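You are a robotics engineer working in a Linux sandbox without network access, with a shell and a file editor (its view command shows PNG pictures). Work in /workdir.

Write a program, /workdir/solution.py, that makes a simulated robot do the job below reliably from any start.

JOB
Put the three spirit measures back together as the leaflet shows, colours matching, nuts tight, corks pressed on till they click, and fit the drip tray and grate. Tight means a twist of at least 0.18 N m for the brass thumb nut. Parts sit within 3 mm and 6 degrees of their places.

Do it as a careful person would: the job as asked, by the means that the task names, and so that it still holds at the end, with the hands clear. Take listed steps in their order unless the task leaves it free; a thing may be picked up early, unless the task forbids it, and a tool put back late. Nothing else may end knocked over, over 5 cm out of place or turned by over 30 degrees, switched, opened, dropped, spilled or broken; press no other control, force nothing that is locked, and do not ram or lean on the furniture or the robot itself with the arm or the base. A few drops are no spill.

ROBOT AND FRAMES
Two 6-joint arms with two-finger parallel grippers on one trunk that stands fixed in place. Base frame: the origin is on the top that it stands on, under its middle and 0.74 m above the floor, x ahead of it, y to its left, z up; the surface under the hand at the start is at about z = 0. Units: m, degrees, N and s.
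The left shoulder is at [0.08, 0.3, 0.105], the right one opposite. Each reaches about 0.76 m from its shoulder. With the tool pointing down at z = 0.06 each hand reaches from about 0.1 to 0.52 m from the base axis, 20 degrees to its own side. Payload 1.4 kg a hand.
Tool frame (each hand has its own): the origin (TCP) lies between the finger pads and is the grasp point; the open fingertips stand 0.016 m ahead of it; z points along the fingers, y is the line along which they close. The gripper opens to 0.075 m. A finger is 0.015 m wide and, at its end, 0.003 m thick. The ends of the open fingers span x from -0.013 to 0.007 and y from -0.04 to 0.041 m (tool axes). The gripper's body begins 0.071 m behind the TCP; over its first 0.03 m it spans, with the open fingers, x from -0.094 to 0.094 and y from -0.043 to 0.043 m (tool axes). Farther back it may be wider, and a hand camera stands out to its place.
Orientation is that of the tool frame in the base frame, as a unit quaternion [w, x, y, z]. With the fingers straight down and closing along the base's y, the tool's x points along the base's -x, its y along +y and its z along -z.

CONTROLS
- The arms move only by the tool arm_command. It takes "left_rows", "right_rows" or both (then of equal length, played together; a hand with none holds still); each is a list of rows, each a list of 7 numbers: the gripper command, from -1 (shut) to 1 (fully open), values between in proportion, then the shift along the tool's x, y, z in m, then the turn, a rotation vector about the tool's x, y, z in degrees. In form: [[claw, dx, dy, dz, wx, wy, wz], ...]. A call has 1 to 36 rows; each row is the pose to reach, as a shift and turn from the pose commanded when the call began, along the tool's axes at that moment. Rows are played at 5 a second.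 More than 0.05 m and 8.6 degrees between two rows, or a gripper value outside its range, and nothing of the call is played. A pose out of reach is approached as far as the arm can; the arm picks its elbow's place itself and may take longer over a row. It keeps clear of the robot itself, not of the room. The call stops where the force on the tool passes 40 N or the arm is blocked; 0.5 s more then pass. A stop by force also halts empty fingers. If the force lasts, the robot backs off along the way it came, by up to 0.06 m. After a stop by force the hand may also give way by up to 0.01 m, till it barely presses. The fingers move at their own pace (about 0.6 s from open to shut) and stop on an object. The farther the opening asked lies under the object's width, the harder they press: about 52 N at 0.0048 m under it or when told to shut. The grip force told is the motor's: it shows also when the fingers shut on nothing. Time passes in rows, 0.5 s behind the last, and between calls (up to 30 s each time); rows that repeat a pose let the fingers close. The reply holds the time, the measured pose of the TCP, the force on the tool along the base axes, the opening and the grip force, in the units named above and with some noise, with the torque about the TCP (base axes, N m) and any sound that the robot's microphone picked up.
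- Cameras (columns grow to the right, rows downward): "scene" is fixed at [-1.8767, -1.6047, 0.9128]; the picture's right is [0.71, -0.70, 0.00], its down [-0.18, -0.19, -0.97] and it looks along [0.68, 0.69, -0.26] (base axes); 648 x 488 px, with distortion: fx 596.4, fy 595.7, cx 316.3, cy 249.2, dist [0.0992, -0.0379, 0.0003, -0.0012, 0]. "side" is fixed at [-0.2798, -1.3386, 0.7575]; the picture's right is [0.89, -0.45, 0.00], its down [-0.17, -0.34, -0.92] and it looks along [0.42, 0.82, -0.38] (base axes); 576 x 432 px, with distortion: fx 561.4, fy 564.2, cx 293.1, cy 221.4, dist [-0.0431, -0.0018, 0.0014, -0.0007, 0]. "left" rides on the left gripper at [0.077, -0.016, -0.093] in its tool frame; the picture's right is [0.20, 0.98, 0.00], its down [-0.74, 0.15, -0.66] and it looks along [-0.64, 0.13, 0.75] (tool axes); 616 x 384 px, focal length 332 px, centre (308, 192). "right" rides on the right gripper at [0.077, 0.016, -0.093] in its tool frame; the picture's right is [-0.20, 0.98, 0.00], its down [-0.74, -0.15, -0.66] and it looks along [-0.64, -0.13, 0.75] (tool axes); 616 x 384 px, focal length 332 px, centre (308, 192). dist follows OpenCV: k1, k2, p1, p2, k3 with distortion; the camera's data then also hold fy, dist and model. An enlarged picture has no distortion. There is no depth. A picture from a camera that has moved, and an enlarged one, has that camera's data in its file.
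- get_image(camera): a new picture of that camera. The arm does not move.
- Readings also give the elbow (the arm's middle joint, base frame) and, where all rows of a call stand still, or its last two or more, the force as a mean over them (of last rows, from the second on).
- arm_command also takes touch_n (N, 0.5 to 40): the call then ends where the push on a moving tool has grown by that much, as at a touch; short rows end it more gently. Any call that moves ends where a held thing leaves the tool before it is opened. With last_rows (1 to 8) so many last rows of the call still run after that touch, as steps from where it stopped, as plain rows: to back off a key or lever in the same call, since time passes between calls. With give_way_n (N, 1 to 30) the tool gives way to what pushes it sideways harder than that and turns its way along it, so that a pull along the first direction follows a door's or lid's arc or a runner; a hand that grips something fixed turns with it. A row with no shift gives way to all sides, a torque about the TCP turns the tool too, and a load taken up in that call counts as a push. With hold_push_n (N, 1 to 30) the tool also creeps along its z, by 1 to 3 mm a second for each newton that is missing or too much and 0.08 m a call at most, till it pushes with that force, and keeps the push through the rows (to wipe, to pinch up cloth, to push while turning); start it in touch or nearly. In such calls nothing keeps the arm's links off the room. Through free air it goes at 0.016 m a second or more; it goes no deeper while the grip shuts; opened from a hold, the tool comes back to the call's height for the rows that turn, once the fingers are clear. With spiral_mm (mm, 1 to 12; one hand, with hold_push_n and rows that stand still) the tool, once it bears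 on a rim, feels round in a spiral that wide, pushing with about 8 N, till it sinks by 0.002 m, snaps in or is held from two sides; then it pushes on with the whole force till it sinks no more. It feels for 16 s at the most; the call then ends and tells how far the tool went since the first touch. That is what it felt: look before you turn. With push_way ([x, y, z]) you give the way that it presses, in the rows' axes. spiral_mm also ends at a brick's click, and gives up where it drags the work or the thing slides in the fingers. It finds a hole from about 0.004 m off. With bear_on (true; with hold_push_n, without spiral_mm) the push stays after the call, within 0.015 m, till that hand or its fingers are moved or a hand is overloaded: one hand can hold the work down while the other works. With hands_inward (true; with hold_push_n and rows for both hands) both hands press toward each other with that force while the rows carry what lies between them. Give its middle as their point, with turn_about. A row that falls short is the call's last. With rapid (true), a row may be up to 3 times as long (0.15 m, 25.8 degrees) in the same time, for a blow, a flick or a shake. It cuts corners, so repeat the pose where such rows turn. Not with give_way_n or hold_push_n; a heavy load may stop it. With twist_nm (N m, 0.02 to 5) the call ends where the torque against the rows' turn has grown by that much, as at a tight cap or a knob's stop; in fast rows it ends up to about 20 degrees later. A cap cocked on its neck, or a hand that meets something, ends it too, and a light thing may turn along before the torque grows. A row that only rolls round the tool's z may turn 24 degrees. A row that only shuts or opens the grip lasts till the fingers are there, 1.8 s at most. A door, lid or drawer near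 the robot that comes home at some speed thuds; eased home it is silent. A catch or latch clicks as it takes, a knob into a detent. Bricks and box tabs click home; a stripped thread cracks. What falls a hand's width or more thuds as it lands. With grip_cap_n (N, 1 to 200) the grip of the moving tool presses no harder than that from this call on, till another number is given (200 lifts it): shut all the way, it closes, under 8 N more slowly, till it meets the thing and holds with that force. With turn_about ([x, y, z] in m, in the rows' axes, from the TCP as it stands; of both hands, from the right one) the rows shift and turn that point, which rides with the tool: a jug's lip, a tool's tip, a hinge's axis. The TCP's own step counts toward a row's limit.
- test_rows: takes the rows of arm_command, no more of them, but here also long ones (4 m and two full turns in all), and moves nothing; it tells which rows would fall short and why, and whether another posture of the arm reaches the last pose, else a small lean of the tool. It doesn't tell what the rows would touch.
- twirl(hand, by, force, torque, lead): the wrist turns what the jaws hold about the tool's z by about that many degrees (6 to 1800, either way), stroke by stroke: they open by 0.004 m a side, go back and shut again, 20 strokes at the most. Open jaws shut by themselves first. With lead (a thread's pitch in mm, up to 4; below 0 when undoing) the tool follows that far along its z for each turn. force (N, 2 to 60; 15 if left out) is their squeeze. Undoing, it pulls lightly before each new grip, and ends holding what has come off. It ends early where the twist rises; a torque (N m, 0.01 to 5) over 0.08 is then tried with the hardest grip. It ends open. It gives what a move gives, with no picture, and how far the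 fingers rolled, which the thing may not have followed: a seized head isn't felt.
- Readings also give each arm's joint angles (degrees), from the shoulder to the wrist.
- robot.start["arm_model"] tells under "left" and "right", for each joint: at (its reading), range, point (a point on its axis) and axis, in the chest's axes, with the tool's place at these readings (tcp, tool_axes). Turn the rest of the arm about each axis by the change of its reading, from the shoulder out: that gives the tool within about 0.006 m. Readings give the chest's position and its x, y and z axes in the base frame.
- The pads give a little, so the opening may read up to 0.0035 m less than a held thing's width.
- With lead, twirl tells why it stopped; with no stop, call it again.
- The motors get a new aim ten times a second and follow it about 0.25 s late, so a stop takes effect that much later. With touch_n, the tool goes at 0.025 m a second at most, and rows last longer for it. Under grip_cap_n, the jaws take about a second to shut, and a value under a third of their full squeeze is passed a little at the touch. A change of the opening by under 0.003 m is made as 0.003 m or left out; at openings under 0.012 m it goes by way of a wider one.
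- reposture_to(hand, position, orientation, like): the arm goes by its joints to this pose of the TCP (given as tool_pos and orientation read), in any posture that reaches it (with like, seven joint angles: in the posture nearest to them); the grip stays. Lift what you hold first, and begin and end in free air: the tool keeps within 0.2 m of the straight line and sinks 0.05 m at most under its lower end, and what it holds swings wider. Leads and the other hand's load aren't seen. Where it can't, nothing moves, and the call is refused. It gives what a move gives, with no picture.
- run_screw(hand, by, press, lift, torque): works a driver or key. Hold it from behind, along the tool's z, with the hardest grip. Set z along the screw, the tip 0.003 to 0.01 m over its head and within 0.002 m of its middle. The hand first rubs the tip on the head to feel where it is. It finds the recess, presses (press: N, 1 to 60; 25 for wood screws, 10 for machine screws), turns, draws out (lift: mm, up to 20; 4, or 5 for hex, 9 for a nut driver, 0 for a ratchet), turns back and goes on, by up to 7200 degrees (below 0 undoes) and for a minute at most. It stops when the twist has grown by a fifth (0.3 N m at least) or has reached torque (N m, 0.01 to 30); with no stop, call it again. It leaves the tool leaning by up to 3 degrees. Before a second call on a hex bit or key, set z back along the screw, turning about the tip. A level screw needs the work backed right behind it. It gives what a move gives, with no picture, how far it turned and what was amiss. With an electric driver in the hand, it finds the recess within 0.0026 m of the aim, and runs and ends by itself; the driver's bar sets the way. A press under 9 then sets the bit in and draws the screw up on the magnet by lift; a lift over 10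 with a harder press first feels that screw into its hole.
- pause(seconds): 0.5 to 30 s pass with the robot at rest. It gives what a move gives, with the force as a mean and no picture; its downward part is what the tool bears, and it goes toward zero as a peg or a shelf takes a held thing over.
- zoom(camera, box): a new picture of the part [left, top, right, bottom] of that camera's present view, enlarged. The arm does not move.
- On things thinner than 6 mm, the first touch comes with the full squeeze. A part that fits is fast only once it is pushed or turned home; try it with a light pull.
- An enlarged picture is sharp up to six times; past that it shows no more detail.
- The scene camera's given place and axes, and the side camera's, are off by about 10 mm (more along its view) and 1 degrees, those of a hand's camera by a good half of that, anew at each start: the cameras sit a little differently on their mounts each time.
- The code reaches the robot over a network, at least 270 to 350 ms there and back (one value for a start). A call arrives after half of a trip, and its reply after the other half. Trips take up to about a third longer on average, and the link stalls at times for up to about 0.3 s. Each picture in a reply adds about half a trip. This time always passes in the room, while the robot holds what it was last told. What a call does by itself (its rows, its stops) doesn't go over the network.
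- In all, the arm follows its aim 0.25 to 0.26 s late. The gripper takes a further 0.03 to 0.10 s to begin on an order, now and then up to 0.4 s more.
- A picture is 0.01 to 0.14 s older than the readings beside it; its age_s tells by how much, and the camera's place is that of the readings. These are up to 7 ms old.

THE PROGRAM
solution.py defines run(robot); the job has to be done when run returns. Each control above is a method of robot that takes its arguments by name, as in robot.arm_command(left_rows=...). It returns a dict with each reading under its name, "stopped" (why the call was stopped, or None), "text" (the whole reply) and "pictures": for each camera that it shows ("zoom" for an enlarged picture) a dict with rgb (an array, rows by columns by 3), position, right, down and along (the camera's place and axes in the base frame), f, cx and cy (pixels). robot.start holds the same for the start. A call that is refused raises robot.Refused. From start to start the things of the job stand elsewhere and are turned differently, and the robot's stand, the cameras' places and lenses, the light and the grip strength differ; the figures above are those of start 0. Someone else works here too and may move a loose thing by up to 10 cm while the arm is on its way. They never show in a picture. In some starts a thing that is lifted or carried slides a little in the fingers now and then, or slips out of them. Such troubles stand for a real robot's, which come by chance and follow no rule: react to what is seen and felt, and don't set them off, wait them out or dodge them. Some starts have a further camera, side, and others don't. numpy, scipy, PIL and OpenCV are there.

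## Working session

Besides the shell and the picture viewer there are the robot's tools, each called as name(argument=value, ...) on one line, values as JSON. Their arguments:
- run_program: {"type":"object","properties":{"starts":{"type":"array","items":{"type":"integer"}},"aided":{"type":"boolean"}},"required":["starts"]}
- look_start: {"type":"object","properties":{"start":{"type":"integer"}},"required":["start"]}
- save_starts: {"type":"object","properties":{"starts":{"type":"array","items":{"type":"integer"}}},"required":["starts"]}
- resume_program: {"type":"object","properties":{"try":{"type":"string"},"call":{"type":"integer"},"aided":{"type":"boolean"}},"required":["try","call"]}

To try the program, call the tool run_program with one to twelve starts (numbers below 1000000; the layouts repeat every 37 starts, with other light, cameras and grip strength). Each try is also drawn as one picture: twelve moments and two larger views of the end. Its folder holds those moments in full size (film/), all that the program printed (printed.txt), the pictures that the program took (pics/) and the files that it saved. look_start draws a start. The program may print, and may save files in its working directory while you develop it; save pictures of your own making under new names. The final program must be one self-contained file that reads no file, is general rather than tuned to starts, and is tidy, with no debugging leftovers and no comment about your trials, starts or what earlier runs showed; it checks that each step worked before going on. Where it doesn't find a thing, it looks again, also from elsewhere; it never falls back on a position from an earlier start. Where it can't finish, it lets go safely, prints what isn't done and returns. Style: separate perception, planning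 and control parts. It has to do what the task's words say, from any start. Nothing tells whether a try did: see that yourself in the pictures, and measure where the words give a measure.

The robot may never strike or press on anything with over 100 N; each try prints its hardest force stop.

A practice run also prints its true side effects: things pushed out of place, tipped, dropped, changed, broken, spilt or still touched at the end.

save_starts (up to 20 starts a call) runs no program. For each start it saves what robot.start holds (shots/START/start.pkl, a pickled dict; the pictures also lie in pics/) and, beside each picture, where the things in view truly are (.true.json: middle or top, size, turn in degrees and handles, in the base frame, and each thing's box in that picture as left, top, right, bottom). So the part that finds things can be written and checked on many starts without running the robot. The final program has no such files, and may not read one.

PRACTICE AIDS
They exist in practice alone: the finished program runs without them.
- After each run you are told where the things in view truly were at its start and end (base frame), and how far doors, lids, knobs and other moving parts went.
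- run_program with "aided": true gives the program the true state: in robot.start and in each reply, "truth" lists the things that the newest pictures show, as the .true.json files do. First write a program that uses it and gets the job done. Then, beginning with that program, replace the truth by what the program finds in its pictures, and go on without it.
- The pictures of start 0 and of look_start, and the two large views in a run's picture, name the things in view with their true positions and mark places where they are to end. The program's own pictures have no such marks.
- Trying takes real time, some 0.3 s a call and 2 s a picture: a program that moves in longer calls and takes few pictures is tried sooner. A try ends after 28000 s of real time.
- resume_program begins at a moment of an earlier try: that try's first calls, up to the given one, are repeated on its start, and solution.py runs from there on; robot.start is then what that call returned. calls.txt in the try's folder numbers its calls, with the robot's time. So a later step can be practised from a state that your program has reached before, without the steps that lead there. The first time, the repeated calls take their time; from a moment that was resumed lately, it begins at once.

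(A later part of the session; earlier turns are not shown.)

```bash
cd /workdir && ls -la . src tmp && wc -l src/*.py && cat build.sh
```

```text
.:
total 112
drwxr-xr-x  9 agent agent  4096 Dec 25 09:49 .
drwxr-xr-x 22 root  root   4096 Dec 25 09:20 ..
drwxr-xr-x  2 agent agent  4096 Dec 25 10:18 __pycache__
-rwxr-xr-x  1 agent agent   172 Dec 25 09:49 build.sh
-rw-r--r--  1 agent agent  2316 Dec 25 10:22 devlib.py
-rw-r--r--  1 agent agent  1994 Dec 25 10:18 fake.py
-rw-r--r--  1 agent agent   479 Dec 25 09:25 lst.py
-rw-r--r--  1 agent agent   692 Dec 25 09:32 mont.py
drwxr-xr-x  2 agent agent  4096 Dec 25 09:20 pics
drwxr-xr-x 18 agent agent  4096 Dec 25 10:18 runs
drwxr-xr-x 22 agent agent  4096 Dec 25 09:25 shots
-rw-r--r--  1 agent agent 49694 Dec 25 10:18 solution.py
drwxr-xr-x  2 agent agent  4096 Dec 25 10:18 src
drwxr-xr-x  3 agent agent  4096 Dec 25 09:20 start0
drwxr-xr-x  2 agent agent  4096 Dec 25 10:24 tmp

src:
total 108
drwxr-xr-x 2 agent agent  4096 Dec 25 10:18 .
drwxr-xr-x 9 agent agent  4096 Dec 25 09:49 ..
-rw-r--r-- 1 agent agent  8288 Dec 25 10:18 arm.py
-rw-r--r-- 1 agent agent  4346 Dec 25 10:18 calib.py
-rw-r--r-- 1 agent agent  7767 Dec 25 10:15 coll.py
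-rw-r--r-- 1 agent agent  4023 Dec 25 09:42 dev0.py
-rw-r--r-- 1 agent agent  4647 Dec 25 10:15 dev1.py
-rw-r--r-- 1 agent agent  4253 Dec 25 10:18 dev2.py
-rw-r--r-- 1 agent agent  1612 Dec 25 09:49 e1.py
-rw-r--r-- 1 agent agent  1534 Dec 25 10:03 e2.py
-rw-r--r-- 1 agent agent  1543 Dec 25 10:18 e3.py
-rw-r--r-- 1 agent agent  5575 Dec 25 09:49 geom.py
-rw-r--r-- 1 agent agent   243 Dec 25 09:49 head.py
-rw-r--r-- 1 agent agent  1909 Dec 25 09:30 kin.py
-rw-r--r-- 1 agent agent  1299 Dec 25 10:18 log.py
-rw-r--r-- 1 agent agent  3740 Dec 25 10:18 things.py
-rw-r--r-- 1 agent agent 13551 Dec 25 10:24 track.py

tmp:
total 3600
drwxr-xr-x 2 agent agent    4096 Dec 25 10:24 .
drwxr-xr-x 9 agent agent    4096 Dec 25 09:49 ..
-rw-r--r-- 1 agent agent    1206 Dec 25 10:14 a.py
-rw-r--r-- 1 agent agent    2233 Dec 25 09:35 ba.pkl
-rw-r--r-- 1 agent agent    3438 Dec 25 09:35 ba.py
-rw-r--r-- 1 agent agent    1377 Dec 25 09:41 cover.py
-rw-r--r-- 1 agent agent    2133 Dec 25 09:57 em.py
-rw-r--r-- 1 agent agent    1503 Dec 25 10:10 fing.py
-rw-r--r-- 1 agent agent    3105 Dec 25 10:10 fing2.py
-rw-r--r-- 1 agent agent    1106 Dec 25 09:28 kin0.py
-rw-r--r-- 1 agent agent   40141 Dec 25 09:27 layouts.png
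-rw-r--r-- 1 agent agent   61543 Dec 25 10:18 log.pkl
-rw-r--r-- 1 agent agent 1791620 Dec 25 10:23 m.png
-rw-r--r-- 1 agent agent 1659128 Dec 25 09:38 m1.png
-rw-r--r-- 1 agent agent    6488 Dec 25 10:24 pfit.py
-rw-r--r-- 1 agent agent   56937 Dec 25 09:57 st.pkl
-rw-r--r-- 1 agent agent    5466 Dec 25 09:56 stfit.py
-rw-r--r-- 1 agent agent     684 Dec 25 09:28 tri.py
-rw-r--r-- 1 agent agent     234 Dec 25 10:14 truth.py
  165 src/arm.py
   88 src/calib.py
  145 src/coll.py
   76 src/dev0.py
   80 src/dev1.py
   59 src/dev2.py
   20 src/e1.py
   33 src/e2.py
   23 src/e3.py
  143 src/geom.py
    9 src/head.py
   38 src/kin.py
   25 src/log.py
   79 src/things.py
  246 src/track.py
 1229 total
#!/bin/sh
# usage: build.sh part1 part2 ... (files in src/)
cd /workdir/src; for f in "$@"; do cat $f.py; done > ../solution.py; python3 -m py_compile ../solution.py; date
```

```bash
cd /workdir && cat src/head.py src/geom.py src/coll.py
```

```text
"""Puts the bank of three spirit measures together with two arms and their hand cameras."""
import itertools

import cv2
import numpy as np
from scipy.spatial.transform import Rotation

HANDS = ('left', 'right')
UP = np.array([0.0, 0.0, 1.0])


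# ---------------------------------------------------------------- geometry

def unit(v):
    v = np.asarray(v, float)
    return v / (np.linalg.norm(v, axis=-1, keepdims=True) + 1e-12)


def wrap(angle):
    return (angle + np.pi) % (2 * np.pi) - np.pi


def about(axis, angle):
    """The rotation matrices about axis 0, 1 or 2 for an angle or an array of angles."""
    angle = np.asarray(angle, float)
    i, j = (axis + 1) % 3, (axis + 2) % 3
    R = np.zeros(angle.shape + (3, 3))
    R[..., axis, axis] = 1
    R[..., i, i] = R[..., j, j] = np.cos(angle)
    R[..., j, i] = np.sin(angle)
    R[..., i, j] = -np.sin(angle)
    return R


def turn_of(R):
    return Rotation.from_matrix(R).as_rotvec()


def turn_by(vector):
    return Rotation.from_rotvec(vector).as_matrix()


def turn_between(a, b):
    """The smallest rotation that takes direction a to direction b."""
    axis = np.cross(a, b)
    return turn_by(unit(axis) * np.arctan2(np.linalg.norm(axis), np.dot(a, b)))


def heading_of(v):
    return np.arctan2(v[1], v[0])


class Pose:
    """A rigid transform: p is the origin, the columns of R are the axes."""

    def __init__(self, p=(0, 0, 0), R=None):
        self.p = np.array(p, float)
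        self.R = np.eye(3) if R is None else np.array(R, float)

    def __matmul__(self, other):
        if isinstance(other, Pose):
            return Pose(self.p + self.R @ other.p, self.R @ other.R)
        return np.asarray(other, float) @ self.R.T + self.p

    def inv(self):
        return Pose(-self.R.T @ self.p, self.R.T)

    def shifted(self, d):
        return Pose(self.p + d, self.R)

    def raised(self, height):
        return self.shifted(height * UP)

    def nudged(self, x, pivot):
        """Shifted by x[:3] and turned by the rotation vector x[3:] about the pivot."""
        turn = turn_by(x[3:])
        return Pose(pivot + turn @ (self.p - pivot) + x[:3], turn @ self.R)

    def offset_from(self, other, pivot):
        """The x for which other.nudged(x, pivot) is this pose."""
        turn = self.R @ other.R.T
        return np.r_[self.p - pivot - turn @ (other.p - pivot), turn_of(turn)]

    def toward(self, other, share):
        return self.nudged(share * other.offset_from(self, self.p), self.p)


# ---------------------------------------------------------------- kinematics
# Joints: base yaw, shoulder, elbow, wrist pitch, wrist swing, roll (radians, the same senses for both arms).

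ARM_BASE = {'left': np.array([0.06, 0.3, 0.105]), 'right': np.array([0.06, -0.3, 0.105])}
SHOULDER, UPPER_ARM, FOREARM = np.array([0.02, 0, 0]), np.array([0, 0, 0.264]), np.array([0.245, 0, 0.06])
WRIST, HAND = np.array([0.074, 0, 0]), np.array([0.044, 0, 0.1663])
TOOL_AT_ZERO = np.array([[0, 0, 1.0], [0, 1, 0], [-1, 0, 0]])
JOINT_LOW = np.radians([-148, -88, -88, -88, -88, -118])
JOINT_HIGH = np.radians([148, 118, 80, 88, 88, 118])


def arm_frames(hand, q):
    """For joint angles (..., 6): the places of shoulder, elbow, wrist, swing joint and TCP, and the link axes."""
    q = np.asarray(q, float)
    base = about(2, q[..., 0])
    upper, fore, wrist = (base @ about(1, q[..., 1:n].sum(-1)) for n in (2, 3, 4))
    tool = wrist @ about(2, q[..., 4]) @ about(0, q[..., 5]) @ TOOL_AT_ZERO
    steps = [ARM_BASE[hand] + base @ SHOULDER, upper @ UPPER_ARM, fore @ FOREARM, wrist @ WRIST, tool @ HAND]
    return np.cumsum(steps, axis=0), (base, upper, fore, wrist, tool)


def forward(hand, q):
    places, axes = arm_frames(hand, q)
    return Pose(places[-1], axes[-1])


def jacobian(hand, q):
    """How the TCP shifts and the tool turns for a small turn of each joint."""
    places, (base, _, _, wrist, tool) = arm_frames(hand, q)
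    axes = np.array([UP, base[:, 1], base[:, 1], base[:, 1], wrist[:, 2], tool[:, 2]])
    on_axis = np.array([ARM_BASE[hand], *places[:4], places[3]])
    return np.vstack([np.cross(axes, places[-1] - on_axis).T, axes.T])


def inverse(hand, p, R):
    """Joint angles for tool places (..., 3) and orientations (..., 3, 3); NaN where the arm is too short."""
    w = p - R @ HAND - ARM_BASE[hand]
    yaw = np.arctan2(w[..., 1], w[..., 0])
    rest = about(2, -yaw) @ R @ TOOL_AT_ZERO.T
    swing = np.arcsin(np.clip(rest[..., 1, 0], -1, 1))
    pitch = np.arctan2(-rest[..., 2, 0], rest[..., 0, 0])
    rest = about(2, -swing) @ about(1, -pitch) @ rest
    out = np.hypot(w[..., 0], w[..., 1]) - SHOULDER[0] - WRIST[0] * np.cos(pitch)
    up = w[..., 2] + WRIST[0] * np.sin(pitch)
    span, upper = np.hypot(out, up), UPPER_ARM[2]
    cosine = (upper ** 2 + span ** 2 - FOREARM @ FOREARM) / (2 * upper * span)
    shoulder = np.arctan2(out, up) - np.arccos(np.where(np.abs(cosine) < 1, cosine, np.nan))
    fore = np.arctan2(FOREARM[2], FOREARM[0]) - np.arctan2(up - upper * np.cos(shoulder), out - upper * np.sin(shoulder))
    roll = np.arctan2(rest[..., 2, 1], rest[..., 1, 1])
    return np.stack([yaw, shoulder, fore - shoulder, pitch - fore, swing, roll], axis=-1)


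def joint_room(q):
    """Degrees to the nearest joint limit; far below zero where there is no solution."""
    return np.degrees(np.nan_to_num(np.minimum(q - JOINT_LOW, JOINT_HIGH - q).min(-1), nan=-9))


def tool_axes(heading, lean):
    """Fingers down and closing level, the camera facing 'heading', the fingertips leaning that way by 'lean'."""
    return about(2, heading) @ about(1, np.pi / 2 - np.asarray(lean)) @ TOOL_AT_ZERO


def mirrored(hand, degrees):
    """Joint angles for either hand from those of the right one."""
    return np.radians(degrees) * ((-1, 1, 1, 1, -1, -1) if hand == 'left' else 1)


# ---------------------------------------------------------------- planning: room and paths

FINGER_BALLS = np.array([       # x, distance outside the pad, z, radius (tool axes)
    [-0.003, 0.0015, 0.012, 0.004], [-0.005, 0.002, 0.005, 0.005], [-0.012, 0.002, -0.002, 0.005],
    [-0.003, 0.002, -0.003, 0.005], [-0.006, 0.004, -0.013, 0.007], [-0.020, 0.004, -0.015, 0.007],
    [-0.007, 0.008, -0.029, 0.010], [-0.028, 0.008, -0.031, 0.010], [-0.008, 0.011, -0.047, 0.013],
    [-0.032, 0.011, -0.047, 0.013], [-0.052, 0.011, -0.049, 0.013], [-0.009, 0.012, -0.066, 0.015],
    [-0.034, 0.012, -0.066, 0.015], [-0.058, 0.012, -0.066, 0.015], [-0.080, 0.012, -0.070, 0.015]])
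BODY_BALLS = np.array(
    [[x, y, -0.086, 0.017] for x in (-0.011, -0.034, -0.057, -0.079) for y in (-0.028, 0.0, 0.028)]
    + [[-0.044, 0.0, z, 0.032] for z in (-0.115, -0.14, -0.166)])
CAMERA_BALLS = np.array([[0.0, 0.003, -0.122, 0.008], [0.02, 0.007, -0.117, 0.008], [0.04, 0.011, -0.112, 0.008],
                         [0.06, 0.014, -0.107, 0.008], [0.085, 0.018, -0.103, 0.022]])
TRUNK_POSTS = [(0.0, 0.0, 0.049, 0.042), (0.0, 0.0, 0.041, 0.1)]
TRUNK_BALLS = np.array([[-0.37 * z, 0.0, 0.1 + z, 0.026] for z in np.arange(0, 0.45, 0.025)] + [[-0.13, 0.0, 0.63, 0.1]])
ARM_RADIUS = 0.044          # of the base column and the upper arm, as the hand has to respect them


def side_of(hand):
    return 1 if hand == 'right' else -1


def hand_balls(hand, gap, load=None):
    """Balls (x, y, z, radius) in the tool frame that cover the hand and what it holds."""
    finger = FINGER_BALLS + (0, gap / 2, 0, 0)
    balls = [finger, finger * (1, -1, 1, 1), BODY_BALLS, CAMERA_BALLS * (1, side_of(hand), 1, 1)]
    return np.vstack(balls if load is None else balls + [load])


def arm_balls(hand, q, balls):
    """Centres (n, m, 3) and radii (m) of the hand's balls and of those that cover the arm, for postures (n, 6)."""
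    (shoulder, elbow, wrist, swing, tcp), axes = arm_frames(hand, q)
    crook = elbow + axes[2] @ (0.04, 0, 0.06)
    links = [(shoulder + (elbow - shoulder) * t, 0.04) for t in (0.4, 0.6, 0.8, 1.0)]
    links += [(crook + (wrist - crook) * t, 0.036) for t in (0.0, 0.25, 0.5, 0.75, 1.0)]
    links += [((wrist + swing) / 2, 0.038), (swing + axes[3] @ (0, 0, 0.055), 0.036)]
    centres = np.concatenate([tcp[:, None] + balls[:, :3] @ axes[4].swapaxes(1, 2),
                              np.stack([centre for centre, _ in links], axis=1)], axis=1)
    return centres, np.r_[balls[:, 3], [radius for _, radius in links]]


def own_clearance(hand, q, centres, radii):
    """The least gap between the hand's balls and the arm's own base column and upper arm."""
    places, axes = arm_frames(hand, q)
    along, rel = axes[1][:, None, :, 2], centres - places[0][:, None]
    upper = np.linalg.norm(rel - along * (rel * along).sum(-1, keepdims=True).clip(0, UPPER_ARM[2]), axis=-1)
    rel = centres - ARM_BASE[hand]
    column = np.linalg.norm(rel - UP * rel[..., 2:].clip(None, 0), axis=-1)
    return (np.minimum(upper, column) - radii).min(1) - ARM_RADIUS


class Obstacles:
    """Upright cylinders, boxes and balls that an arm has to keep clear of."""

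    def __init__(self):
        self.posts, self.boxes, self.balls = list(TRUNK_POSTS), [], TRUNK_BALLS

    def add_post(self, x, y, radius, top):
        self.posts.append((x, y, radius, top))

    def add_box(self, pose, low, high):
        self.boxes.append((pose, np.add(low, high) / 2, np.subtract(high, low) / 2))

    def distance(self, points):
        """From each point (..., 3) to the nearest obstacle."""
        shape, points = points.shape[:-1], points.reshape(-1, 3).astype(np.float32)
        nearest = np.full(len(points), np.inf)
        if self.posts:
            x, y, radius, top = np.array(self.posts, np.float32).T
            out, up = np.hypot(points[:, :1] - x, points[:, 1:2] - y) - radius, points[:, 2:] - top
            nearest = (np.hypot(out.clip(0), up.clip(0)) + np.maximum(out, up).clip(None, 0)).min(1)
        for pose, middle, half in self.boxes:
            out = np.abs((points - pose.p) @ pose.R - middle) - half
            nearest = np.minimum(nearest, np.linalg.norm(out.clip(0), axis=1) + out.max(1).clip(None, 0))
        if len(self.balls):
            centres = self.balls[:, :3]
            squared = (points ** 2).sum(1)[:, None] - 2 * points @ centres.T + (centres ** 2).sum(1)
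            nearest = np.minimum(nearest, (np.sqrt(squared.clip(0)) - self.balls[:, 3]).min(1))
        return nearest.reshape(shape)

    def clearance(self, hand, q, balls, table_margin=0.0):
        """The least gap between the arm and the obstacles or the table, for postures (n, 6).

        Near the fingertips the table counts as table_margin farther away, so that they may go down to it."""
        q = np.atleast_2d(q)
        valid = joint_room(q) > 0
        gaps = np.full(len(q), -1.0)
        if valid.any():
            centres, radii = arm_balls(hand, q[valid], balls)
            near_tips = np.r_[balls[:, 2] > -0.035, np.zeros(len(radii) - len(balls), bool)]
            above_table = centres[..., 2] + table_margin * near_tips
            gaps[valid] = np.minimum((np.minimum(self.distance(centres), above_table) - radii).min(1),
                                     own_clearance(hand, q[valid], centres[:, :len(balls)], balls[:, 3]))
        return gaps


JOINT_LEVER = np.array([0.45, 0.45, 0.35, 0.3, 0.3, 0.25])     # rough travel of the hand (m) per radian


def travel(a, b):
    return np.linalg.norm((np.asarray(b) - a) * JOINT_LEVER, axis=-1)


def plan_path(hand, start, goal, obstacles, balls, margin=0.025):
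    """Corners of a joint path from start to goal. Close to its ends it may be as tight as they are."""
    ends = np.clip([start, goal], JOINT_LOW + 1e-3, JOINT_HIGH - 1e-3)
    allowed = np.minimum(obstacles.clearance(hand, ends, balls), margin) - 0.002

    def is_free(a, b):
        q = np.linspace(a, b, int(travel(a, b) / 0.012) + 2)
        need = np.minimum(margin, np.minimum(allowed[0] + 0.15 * travel(ends[0], q), allowed[1] + 0.15 * travel(ends[1], q)))
        return (obstacles.clearance(hand, q, balls) >= need).all()

    def shortened(path):
        kept = [0]
        while kept[-1] < len(path) - 1:
            kept.append(next(j for j in range(len(path) - 1, kept[-1], -1)
                             if j == kept[-1] + 1 or is_free(path[kept[-1]], path[j])))
        return [path[i] for i in kept]

    if is_free(*ends):
        return list(ends)
    random = np.random.default_rng(0)
    middle = ends.mean(0)
    lifts = [np.radians([0, -s, -e, 0, 0, 0]) for s, e in ((12, 0), (12, 12), (30, 0), (25, 20), (45, 5))]
    routes = [[middle + lift] for lift in lifts] + [[ends[0] + a, ends[1] + b] for a in lifts for b in lifts]
    routes += [[end + lift] for end in ends for lift in lifts]
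    for route in sorted(([ends[0], *via, ends[1]] for via in routes), key=lambda r: travel(r[:-1], r[1:]).sum()):
        if all(is_free(a, b) for a, b in zip(route, route[1:])):
            return shortened(route)
    trees = [[[ends[0]]], [[ends[1]]]]
    for attempt in range(1200):
        grown, other = trees[attempt % 2], trees[1 - attempt % 2]
        aim = ends[0] + random.uniform(-0.2, 1.2) * (ends[1] - ends[0]) + random.normal(size=6) * 0.5
        branch = min(grown, key=lambda b: travel(b[-1], aim))
        tip = branch[-1] + (aim - branch[-1]) * min(1, 0.12 / travel(branch[-1], aim))
        if is_free(branch[-1], tip):
            grown.append(branch + [tip])
            link = min(other, key=lambda b: travel(b[-1], tip))
            if is_free(tip, link[-1]):
                path = grown[-1] + link[::-1]
                return shortened(path[::-1] if attempt % 2 else path)
    return None
```

```bash
cd /workdir && cat src/track.py src/things.py
```

```text
# ---------------------------------------------------------------- perception: fitting shapes to pictures

SLACK = 0.0003              # a solid does not hide what lies this little under its skin


class Shape:
    """Edge samples of a rigid thing, and the solids that may hide them."""

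    def __init__(self):
        self.rows = np.zeros((0, 8))    # point, tangent, signed radius of a rounded edge, weight
        self.boxes = []                 # low corner, high corner
        self.posts = []                 # x, y, radius, bottom, top

    def _add(self, points, tangents, radius, weight):
        ones = np.ones((len(points), 1))
        self.rows = np.vstack([self.rows, np.hstack([points, tangents * ones, radius * ones, weight * ones])])

    def line(self, a, b, radius=0.0, step=0.003, weight=1.0, taper=0.0):
        a, b = np.array(a, float), np.array(b, float)
        n = max(2, round(np.linalg.norm(b - a) / step))
        share = (np.arange(n)[:, None] + 0.5) / n
        for side in (1, -1) if radius else (0,):
            self._add(a + share * (b - a), unit(b - a), side * (radius + taper * share), weight)

    def outline(self, corners, **options):
        for a, b in zip(corners, np.roll(corners, 1, axis=0)):
            self.line(a, b, **options)

    def circle(self, radius, z, x=0.0, y=0.0, step=0.002, weight=1.0):
        t = np.linspace(0, 2 * np.pi, max(12, round(2 * np.pi * radius / step)), endpoint=False)
        self._add(np.c_[x + radius * np.cos(t), y + radius * np.sin(t), z + 0 * t],
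                  np.c_[-np.sin(t), np.cos(t), 0 * t], 0.0, weight)

    def cylinder(self, radius, bottom, top, x=0.0, y=0.0, step=0.002, rims=(1, 1), weight=1.0):
        self.line((x, y, bottom), (x, y, top), radius, step, weight)
        for z, rim in zip((bottom, top), rims):
            if rim:
                self.circle(radius, z, x, y, step, weight * rim)
        self.posts.append((x, y, radius, bottom, top))

    def turned(self, profile, rings, step=0.0012):
        """A round body from its outer profile of (radius, z), with rings of (radius, z, weight) that show on it."""
        for (r0, z0), (r1, z1) in zip(profile, profile[1:]):
            if z1 - z0 > 2 * step:
                self.line((0, 0, z0), (0, 0, z1), r0, step, taper=r1 - r0)
            slices = 1 + int(abs(r1 - r0) / 0.0007) if z1 > z0 else 0
            for a, b in zip(np.arange(slices) / max(slices, 1), np.arange(1, slices + 1) / max(slices, 1)):
                radius = min(r0 + (r1 - r0) * a, r0 + (r1 - r0) * b)
                self.posts.append((0, 0, radius, z0 + (z1 - z0) * a - SLACK * (a > 0), z0 + (z1 - z0) * b + SLACK * (b < 1)))
        for radius, z, weight in rings:
            self.circle(radius, z, step=step, weight=weight)
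        return self

    def box(self, low, high, rounding=0.0, step=0.003, weight=1.0):
        ends = np.array([np.add(low, rounding), np.subtract(high, rounding)])
        for axis in range(3):
            if weight and ends[1, axis] - ends[0, axis] > step:
                for i, j in ((0, 0), (0, 1), (1, 0), (1, 1)):
                    a = np.empty(3)
                    a[axis], a[axis - 1], a[axis - 2] = ends[0, axis], ends[i, axis - 1], ends[j, axis - 2]
                    b = a.copy()
                    b[axis] = ends[1, axis]
                    self.line(a, b, rounding, step, weight)
        self.boxes.append((np.add(low, 0.3 * rounding), np.subtract(high, 0.3 * rounding)))

    def include(self, other, at, weight=1.0):
        rows = other.rows.copy()
        rows[:, :3] += at
        rows[:, 7] *= weight
        self.rows = np.vstack([self.rows, rows[rows[:, 7] > 0]])
        self.boxes += [(low + at, high + at) for low, high in other.boxes]
        self.posts += [(x + at[0], y + at[1], r, z0 + at[2], z1 + at[2]) for x, y, r, z0, z1 in other.posts]

    def edges(self, eye):
        """Where the samples lie as seen from the eye: rounded edges move out to their silhouette."""
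        points, tangents, radius = self.rows[:, :3], self.rows[:, 3:6], self.rows[:, 6:7]
        across = np.cross(tangents, points - eye)
        distance = np.linalg.norm(across, axis=1, keepdims=True) + 1e-9
        sine = np.clip(radius / distance, -0.9, 0.9)
        across /= distance
        return points + radius * (across * np.sqrt(1 - sine ** 2) + np.cross(tangents, across) * sine)

    def hides(self, points, eye):
        """Which of the points the solids hide from the eye."""
        ray = eye - points
        ray[np.abs(ray) < 1e-9] = 1e-9
        hidden = np.zeros(len(points), bool)
        for low, high in self.boxes:
            t0, t1 = (low + SLACK - points) / ray, (high - SLACK - points) / ray
            hidden |= np.minimum(t0, t1).max(1).clip(0) < np.maximum(t0, t1).min(1).clip(None, 1)
        flat = (ray[:, :2] ** 2).sum(1)
        for x, y, radius, bottom, top in self.posts:
            rel = points[:, :2] - (x, y)
            middle = -(rel * ray[:, :2]).sum(1) / flat
            half = np.sqrt(np.maximum(middle ** 2 - ((rel ** 2).sum(1) - (radius - SLACK) ** 2) / flat, 0))
            t0, t1 = (bottom + SLACK - points[:, 2]) / ray[:, 2], (top - SLACK - points[:, 2]) / ray[:, 2]
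            hidden |= (np.maximum(middle - half, np.minimum(t0, t1)).clip(0)
                       < np.minimum(middle + half, np.maximum(t0, t1)).clip(None, 1))
        return hidden


class Picture:
    """One picture with its lens; 'camera' is the camera's pose in whichever frame the caller works in."""

    def __init__(self, data, camera):
        self.rgb = np.asarray(data['rgb'])[:, :, :3]
        self.f, self.centre = data['f'], np.array([data['cx'], data['cy']]) - 0.5
        self.size = np.array(self.rgb.shape[1::-1])
        self.camera = camera
        self.blocked = np.zeros(self.rgb.shape[:2], np.uint8)
        self.tone = np.log(cv2.GaussianBlur(self.rgb.astype(np.float32), (0, 0), 0.7) + 20)

    def project(self, points):
        local = self.camera.inv() @ points
        depth = np.maximum(local[..., 2:], 1e-3)
        return self.centre + self.f * local[..., :2] / depth

    def ray(self, pixels):
        xy = (np.asarray(pixels, float) - self.centre) / self.f
        return np.concatenate([xy, np.ones(xy.shape[:-1] + (1,))], axis=-1) @ self.camera.R.T

    def on_level(self, pixels, z):
        ray = self.ray(pixels)
        return self.camera.p + ray * ((z - self.camera.p[2]) / ray[..., 2:])

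    def shows(self, pixels, border=3):
        """Which of the pixels lie in the picture and clear of the hand."""
        inside = ((pixels >= border) & (pixels <= self.size - 1 - border)).all(-1)
        u, v = np.clip(pixels, 0, self.size - 1).round().astype(int).T
        return inside & (self.blocked[v, u].T == 0)

    def block(self, points, grow=0.0):
        """Marks the outline of a convex body, given by its corners, as hidden."""
        local = self.camera.inv() @ points
        local = local[local[:, 2] > 0.005]
        if len(local) > 2:
            pixels = np.clip(self.centre + self.f * local[:, :2] / local[:, 2:], -2e4, 2e4)
            hull = cv2.convexHull(pixels.round().astype(np.int32))
            cv2.fillConvexPoly(self.blocked, hull, 1)
            cv2.polylines(self.blocked, [hull], True, 1, 3 + round(2 * grow * self.f / local[:, 2].mean()))

    def sample(self, image, pixels):
        pixels = pixels.astype(np.float32)
        return cv2.remap(image, pixels[..., 0], pixels[..., 1], cv2.INTER_LINEAR, borderMode=cv2.BORDER_REPLICATE)

    def edge_strength(self, pixels, normals, reach):
        """Contrast across each sample's edge at whole steps from -reach to reach along its normal."""
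        steps = np.arange(-reach - 1, reach + 2)[None, :, None]
        line = pixels[:, None] + steps * normals[:, None]
        along = normals[:, None, ::-1] * (1.3, -1.3)
        profile = sum(self.sample(self.tone, line + k * along) for k in (-1, 0, 1)) / 3
        strength = np.linalg.norm(profile[:, 2:] - profile[:, :-2], axis=2) / 2
        return strength * self.shows(line[:, 1:-1].reshape(-1, 2), 1).reshape(strength.shape)

    def view_of(self, shape, pose):
        """The visible edge samples of a shape: indices, points, pixels and unit normals in the picture."""
        eye = pose.inv() @ self.camera.p
        local = shape.edges(eye)
        points = pose @ local
        pixels = self.project(points)
        index = np.flatnonzero(self.shows(pixels) & ((points - self.camera.p) @ self.camera.R[:, 2] > 0.02))
        index = index[~shape.hides(local[index], eye)]
        tangents = unit(self.project(points[index] + 1e-4 * shape.rows[index, 3:6] @ pose.R.T) - pixels[index])
        return index, points[index], pixels[index], tangents[:, ::-1] * (1, -1)


EDGE_CONTRAST = 0.05        # change of log colour per pixel that counts as half an edge


def best_shift(picture, shape, pose, reach):
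    """The pose, moved across the view by up to reach (m), at which the shape's edges fit the picture best."""
    index, points, pixels, normals = picture.view_of(shape, pose)
    if len(index) < 8:
        return pose
    depth = np.median((points - picture.camera.p) @ picture.camera.R[:, 2])
    span = reach * picture.f / depth
    scale = min(1.0, 24 / span)
    tone = cv2.resize(picture.tone, None, fx=scale, fy=scale, interpolation=cv2.INTER_AREA)
    clear = cv2.resize(picture.blocked.astype(np.float32), tone.shape[1::-1], interpolation=cv2.INTER_AREA) == 0
    gx, gy = cv2.Sobel(tone, -1, 1, 0) / 8, cv2.Sobel(tone, -1, 0, 1) / 8
    k = int(span * scale) + 1
    maps = []
    for angle in np.arange(8) * np.pi / 8:
        across = np.linalg.norm(gx * np.cos(angle) + gy * np.sin(angle), axis=2)
        along = np.linalg.norm(gy * np.cos(angle) - gx * np.sin(angle), axis=2)
        strength = np.maximum(across - along, 0).astype(np.float32)
        strength = np.where(clear, strength / (strength + EDGE_CONTRAST), 0.15).astype(np.float32)
        maps.append(np.pad(cv2.GaussianBlur(strength, (0, 0), 1.0), k + 1, constant_values=0.15))
    bins = np.round(np.arctan2(normals[:, 1], normals[:, 0]) * 8 / np.pi).astype(int) % 8
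    score = np.zeros((2 * k + 1, 2 * k + 1))
    for (u, v), b, w in zip(((pixels + 0.5) * scale + 0.5).round().astype(int), bins, shape.rows[index, 7]):
        score += w * maps[b][v:v + 2 * k + 1, u:u + 2 * k + 1]
    dv, du = np.mgrid[-k:k + 1, -k:k + 1]
    best = np.argmax(score * (1 - 0.1 * (du ** 2 + dv ** 2) / k ** 2))
    return pose.shifted(picture.camera.R[:, :2] @ [du.flat[best], dv.flat[best]] * depth / picture.f / scale)


def match_edges(picture, shape, pose, blur):
    """Pairs each visible sample with the picture's likeliest edge within about 'blur' pixels."""
    index, points, pixels, normals = picture.view_of(shape, pose)
    if not len(index):
        return index, points, pixels, normals, np.zeros(0), np.zeros(0)
    reach = int(2.5 * blur) + 2
    strength = picture.edge_strength(pixels, normals, reach)
    before, here, after = strength[:, :-2], strength[:, 1:-1], strength[:, 2:]
    peak = (here >= before) & (here > after) & (before > 0) & (after > 0)
    offsets = np.arange(1 - reach, reach) + 0.5 * (before - after) / np.minimum(before + after - 2 * here, -1e-6)
    odds = peak * here ** 2 / (here ** 2 + EDGE_CONTRAST ** 2) * np.exp(-0.5 * (np.where(peak, offsets, 0) / blur) ** 2)
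    best = (np.arange(len(index)), odds.argmax(1))
    return index, points, pixels, normals, np.where(odds[best] > 0, offsets[best], 0), odds[best]


class Fit:
    """A fitted pose, what the pictures alone tell about it, and the share of the shape's edges that were found."""

    def __init__(self, pose, pivot, information, support, count):
        self.pose, self.pivot, self.information, self.support, self.count = pose, pivot, information, support, count


def fit_shape(pictures, shape, guess, spread, pivot=None, reach=0.0, start=None, blur=0.0015):
    """Fits a shape's pose to pictures. The guess holds within 'spread' (six deviations or their covariance)."""
    pivot = guess.p if pivot is None else pivot
    spread = np.asarray(spread, float)
    prior = np.linalg.inv(spread if spread.ndim == 2 else np.diag(spread ** 2))
    pose = start or guess
    if reach:
        pose = best_shift(pictures[0], shape, pose, reach)
    for share in (1, 1, 0.7, 0.5, 0.35, 0.25, 0.15, 0, 0, 0):
        information, pull, found, total, count = np.zeros((6, 6)), np.zeros(6), 0.0, 1e-9, 0
        for picture in pictures:
            pixel = np.linalg.norm(pose @ shape.rows[:, :3].mean(0) - picture.camera.p) / picture.f
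            width = max(share * blur / pixel, 0.00025 / pixel, 1.0)
            index, points, pixels, normals, offsets, odds = match_edges(picture, shape, pose, width)
            local = picture.camera.inv() @ points
            slope = np.c_[normals, -(normals * local[:, :2]).sum(1) / local[:, 2]] * picture.f / local[:, 2:]
            slope = slope @ picture.camera.R.T
            jacobian = np.c_[slope, np.cross(points - pivot, slope)]
            weight = odds * shape.rows[index, 7]
            information += jacobian.T @ (jacobian * weight[:, None]) / (2 * width) ** 2
            pull += jacobian.T @ (weight * offsets) / (2 * width) ** 2
            found, total, count = found + weight.sum(), total + shape.rows[index, 7].sum(), count + len(index)
        step = np.linalg.solve(information + prior, pull - prior @ pose.offset_from(guess, pivot))
        pose = pose.nudged(step, pivot)
    return Fit(pose, pivot, information, found / total, count)


# ---------------------------------------------------------------- the things of the job
# Station frame: the origin is on the table under the green rod, x points to the back, y to the red rod.

COLOURS = ('red', 'green', 'yellow')
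ROD_Y = {'red': 0.085, 'green': 0.0, 'yellow': -0.085}
ROD_TOP = {'red': 0.1877, 'green': 0.2017, 'yellow': 0.2217}
PIN_LENGTH, THREAD_LENGTH = 0.0245, 0.01
PLATE_LOW, PLATE_HIGH = (-0.102, -0.1342, 0.0), (0.039, 0.1342, 0.004)
BEAM_LOW, BEAM_HIGH = (-0.0276, -0.1243, 0.0518), (0.0276, 0.1243, 0.0764)
SEAT_RADIUS, SEAT_TOP = 0.01524, 0.0928
RIB_TOP, TRAY_X = 0.0081, -0.0698


def rod_shape(colour):
    top = ROD_TOP[colour]
    thread = top - PIN_LENGTH - THREAD_LENGTH
    shape = Shape()
    shape.cylinder(SEAT_RADIUS, BEAM_HIGH[2], 0.0895, rims=(0.5, 1))
    shape.circle(0.0134, SEAT_TOP)
    shape.posts.append((0, 0, 0.0134, 0.0895, SEAT_TOP))
    shape.cylinder(0.00397, SEAT_TOP, thread, rims=(0, 0), step=0.0025)
    shape.cylinder(0.00394, thread, top - PIN_LENGTH, rims=(0, 0), weight=0.5)
    shape.cylinder(0.0028, top - 0.023, top - 0.0013, rims=(0, 0.5), step=0.0015)
    shape.circle(0.002, top)
    return shape


def base_shape():
    """The station with nothing on it."""
    shape = Shape()
    shape.box(PLATE_LOW, PLATE_HIGH, weight=0)
    (front, right, _), (back, left, top) = PLATE_LOW, PLATE_HIGH
    for x in (front, back):
        shape.line((x, right + 0.008, top), (x, left - 0.008, top), step=0.006)
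    shape.box(BEAM_LOW, BEAM_HIGH, rounding=0.0016, step=0.004)
    for side in (1, -1):
        shape.line((front + 0.008, side * left, top), (back - 0.008, side * left, top), step=0.004)
        shape.box((-0.02, side * 0.11 - 0.008, 0), (0.02, side * 0.11 + 0.008, BEAM_LOW[2]), weight=0)
        for x, y, half in ((TRAY_X, 0.113, (0.014, 0.0017)), (-0.1003, 0.075, (0.0017, 0.014)),
                           (-0.0393, 0.075, (0.0017, 0.014))):
            middle = np.array([x, side * y])
            shape.box((*middle - half, top), (*middle + half, RIB_TOP), step=0.0042)
    for colour, y in ROD_Y.items():
        shape.include(rod_shape(colour), np.array([0, y, 0]))
        shape.outline([(-0.0282, y + 0.019 + i * 0.0082, 0.0638 + j * 0.00745)
                       for i, j in ((1, 1), (1, -1), (-1, -1), (-1, 1))])
        shape.line((-0.028, y, 0.0597), (-0.046, y, 0.0597), 0.0039)
        shape.box((-0.052, y - 0.003, 0.045), (-0.027, y + 0.003, 0.063), weight=0)
    return shape


# Fingers, in the tool frame, with y counted outward from the pad.
FINGER_EDGES = np.array([
    [[3.3, 0, 16], [-7.4, 0, 16.1]], [[-7.4, 0, 16.1], [-23.7, 0, -2.1]], [[3.3, 0, 16], [3.6, 2.2, 16.5]],
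    [[3.6, 3.1, 15.6], [3.8, 7.7, -11.3]], [[3.8, 7.7, -11.3], [2.3, 13.1, -22.6]]]) / 1000
FINGER_HULLS = [np.array(corners) / 1000 for corners in (
    [[3.5, 0, 16.5], [-7.5, 0, 16.5], [3.6, 3.2, 16.5], [-7.5, 3.2, 16.5],
     [3.8, 0, -11], [3.8, 7.8, -11], [-32, 0, -11], [-32, 7.8, -11]],
    [[3.8, 0, -11], [3.8, 7.8, -11], [-32, 0, -11], [-32, 7.8, -11],
     [3.8, 2, -70], [3.8, 25, -70], [0, 27, -48], [-85, 2, -70], [-85, 25, -70]])]
PALM_HULL = np.array(list(itertools.product((0.007, -0.094), (0.045, -0.045), (-0.068, -0.1))))
FULL_OPENING = 0.075


def fingers_shape(gap):
    shape = Shape()
    for side in (1, -1):
        for a, b in (FINGER_EDGES + (0, gap / 2, 0)) * (1, side, 1):
            shape.line(a, b, step=0.0015)
    return shape


def nominal_mount(hand):
    """The hand camera's pose in the tool frame, as built."""
    side = side_of(hand)
    right, along = unit([-0.2022 * side, 0.9793, 0]), unit([-0.6428, -0.1327 * side, 0.7545])
    return Pose((0.0775, 0.016 * side, -0.0935), np.c_[right, np.cross(along, right), along])
```

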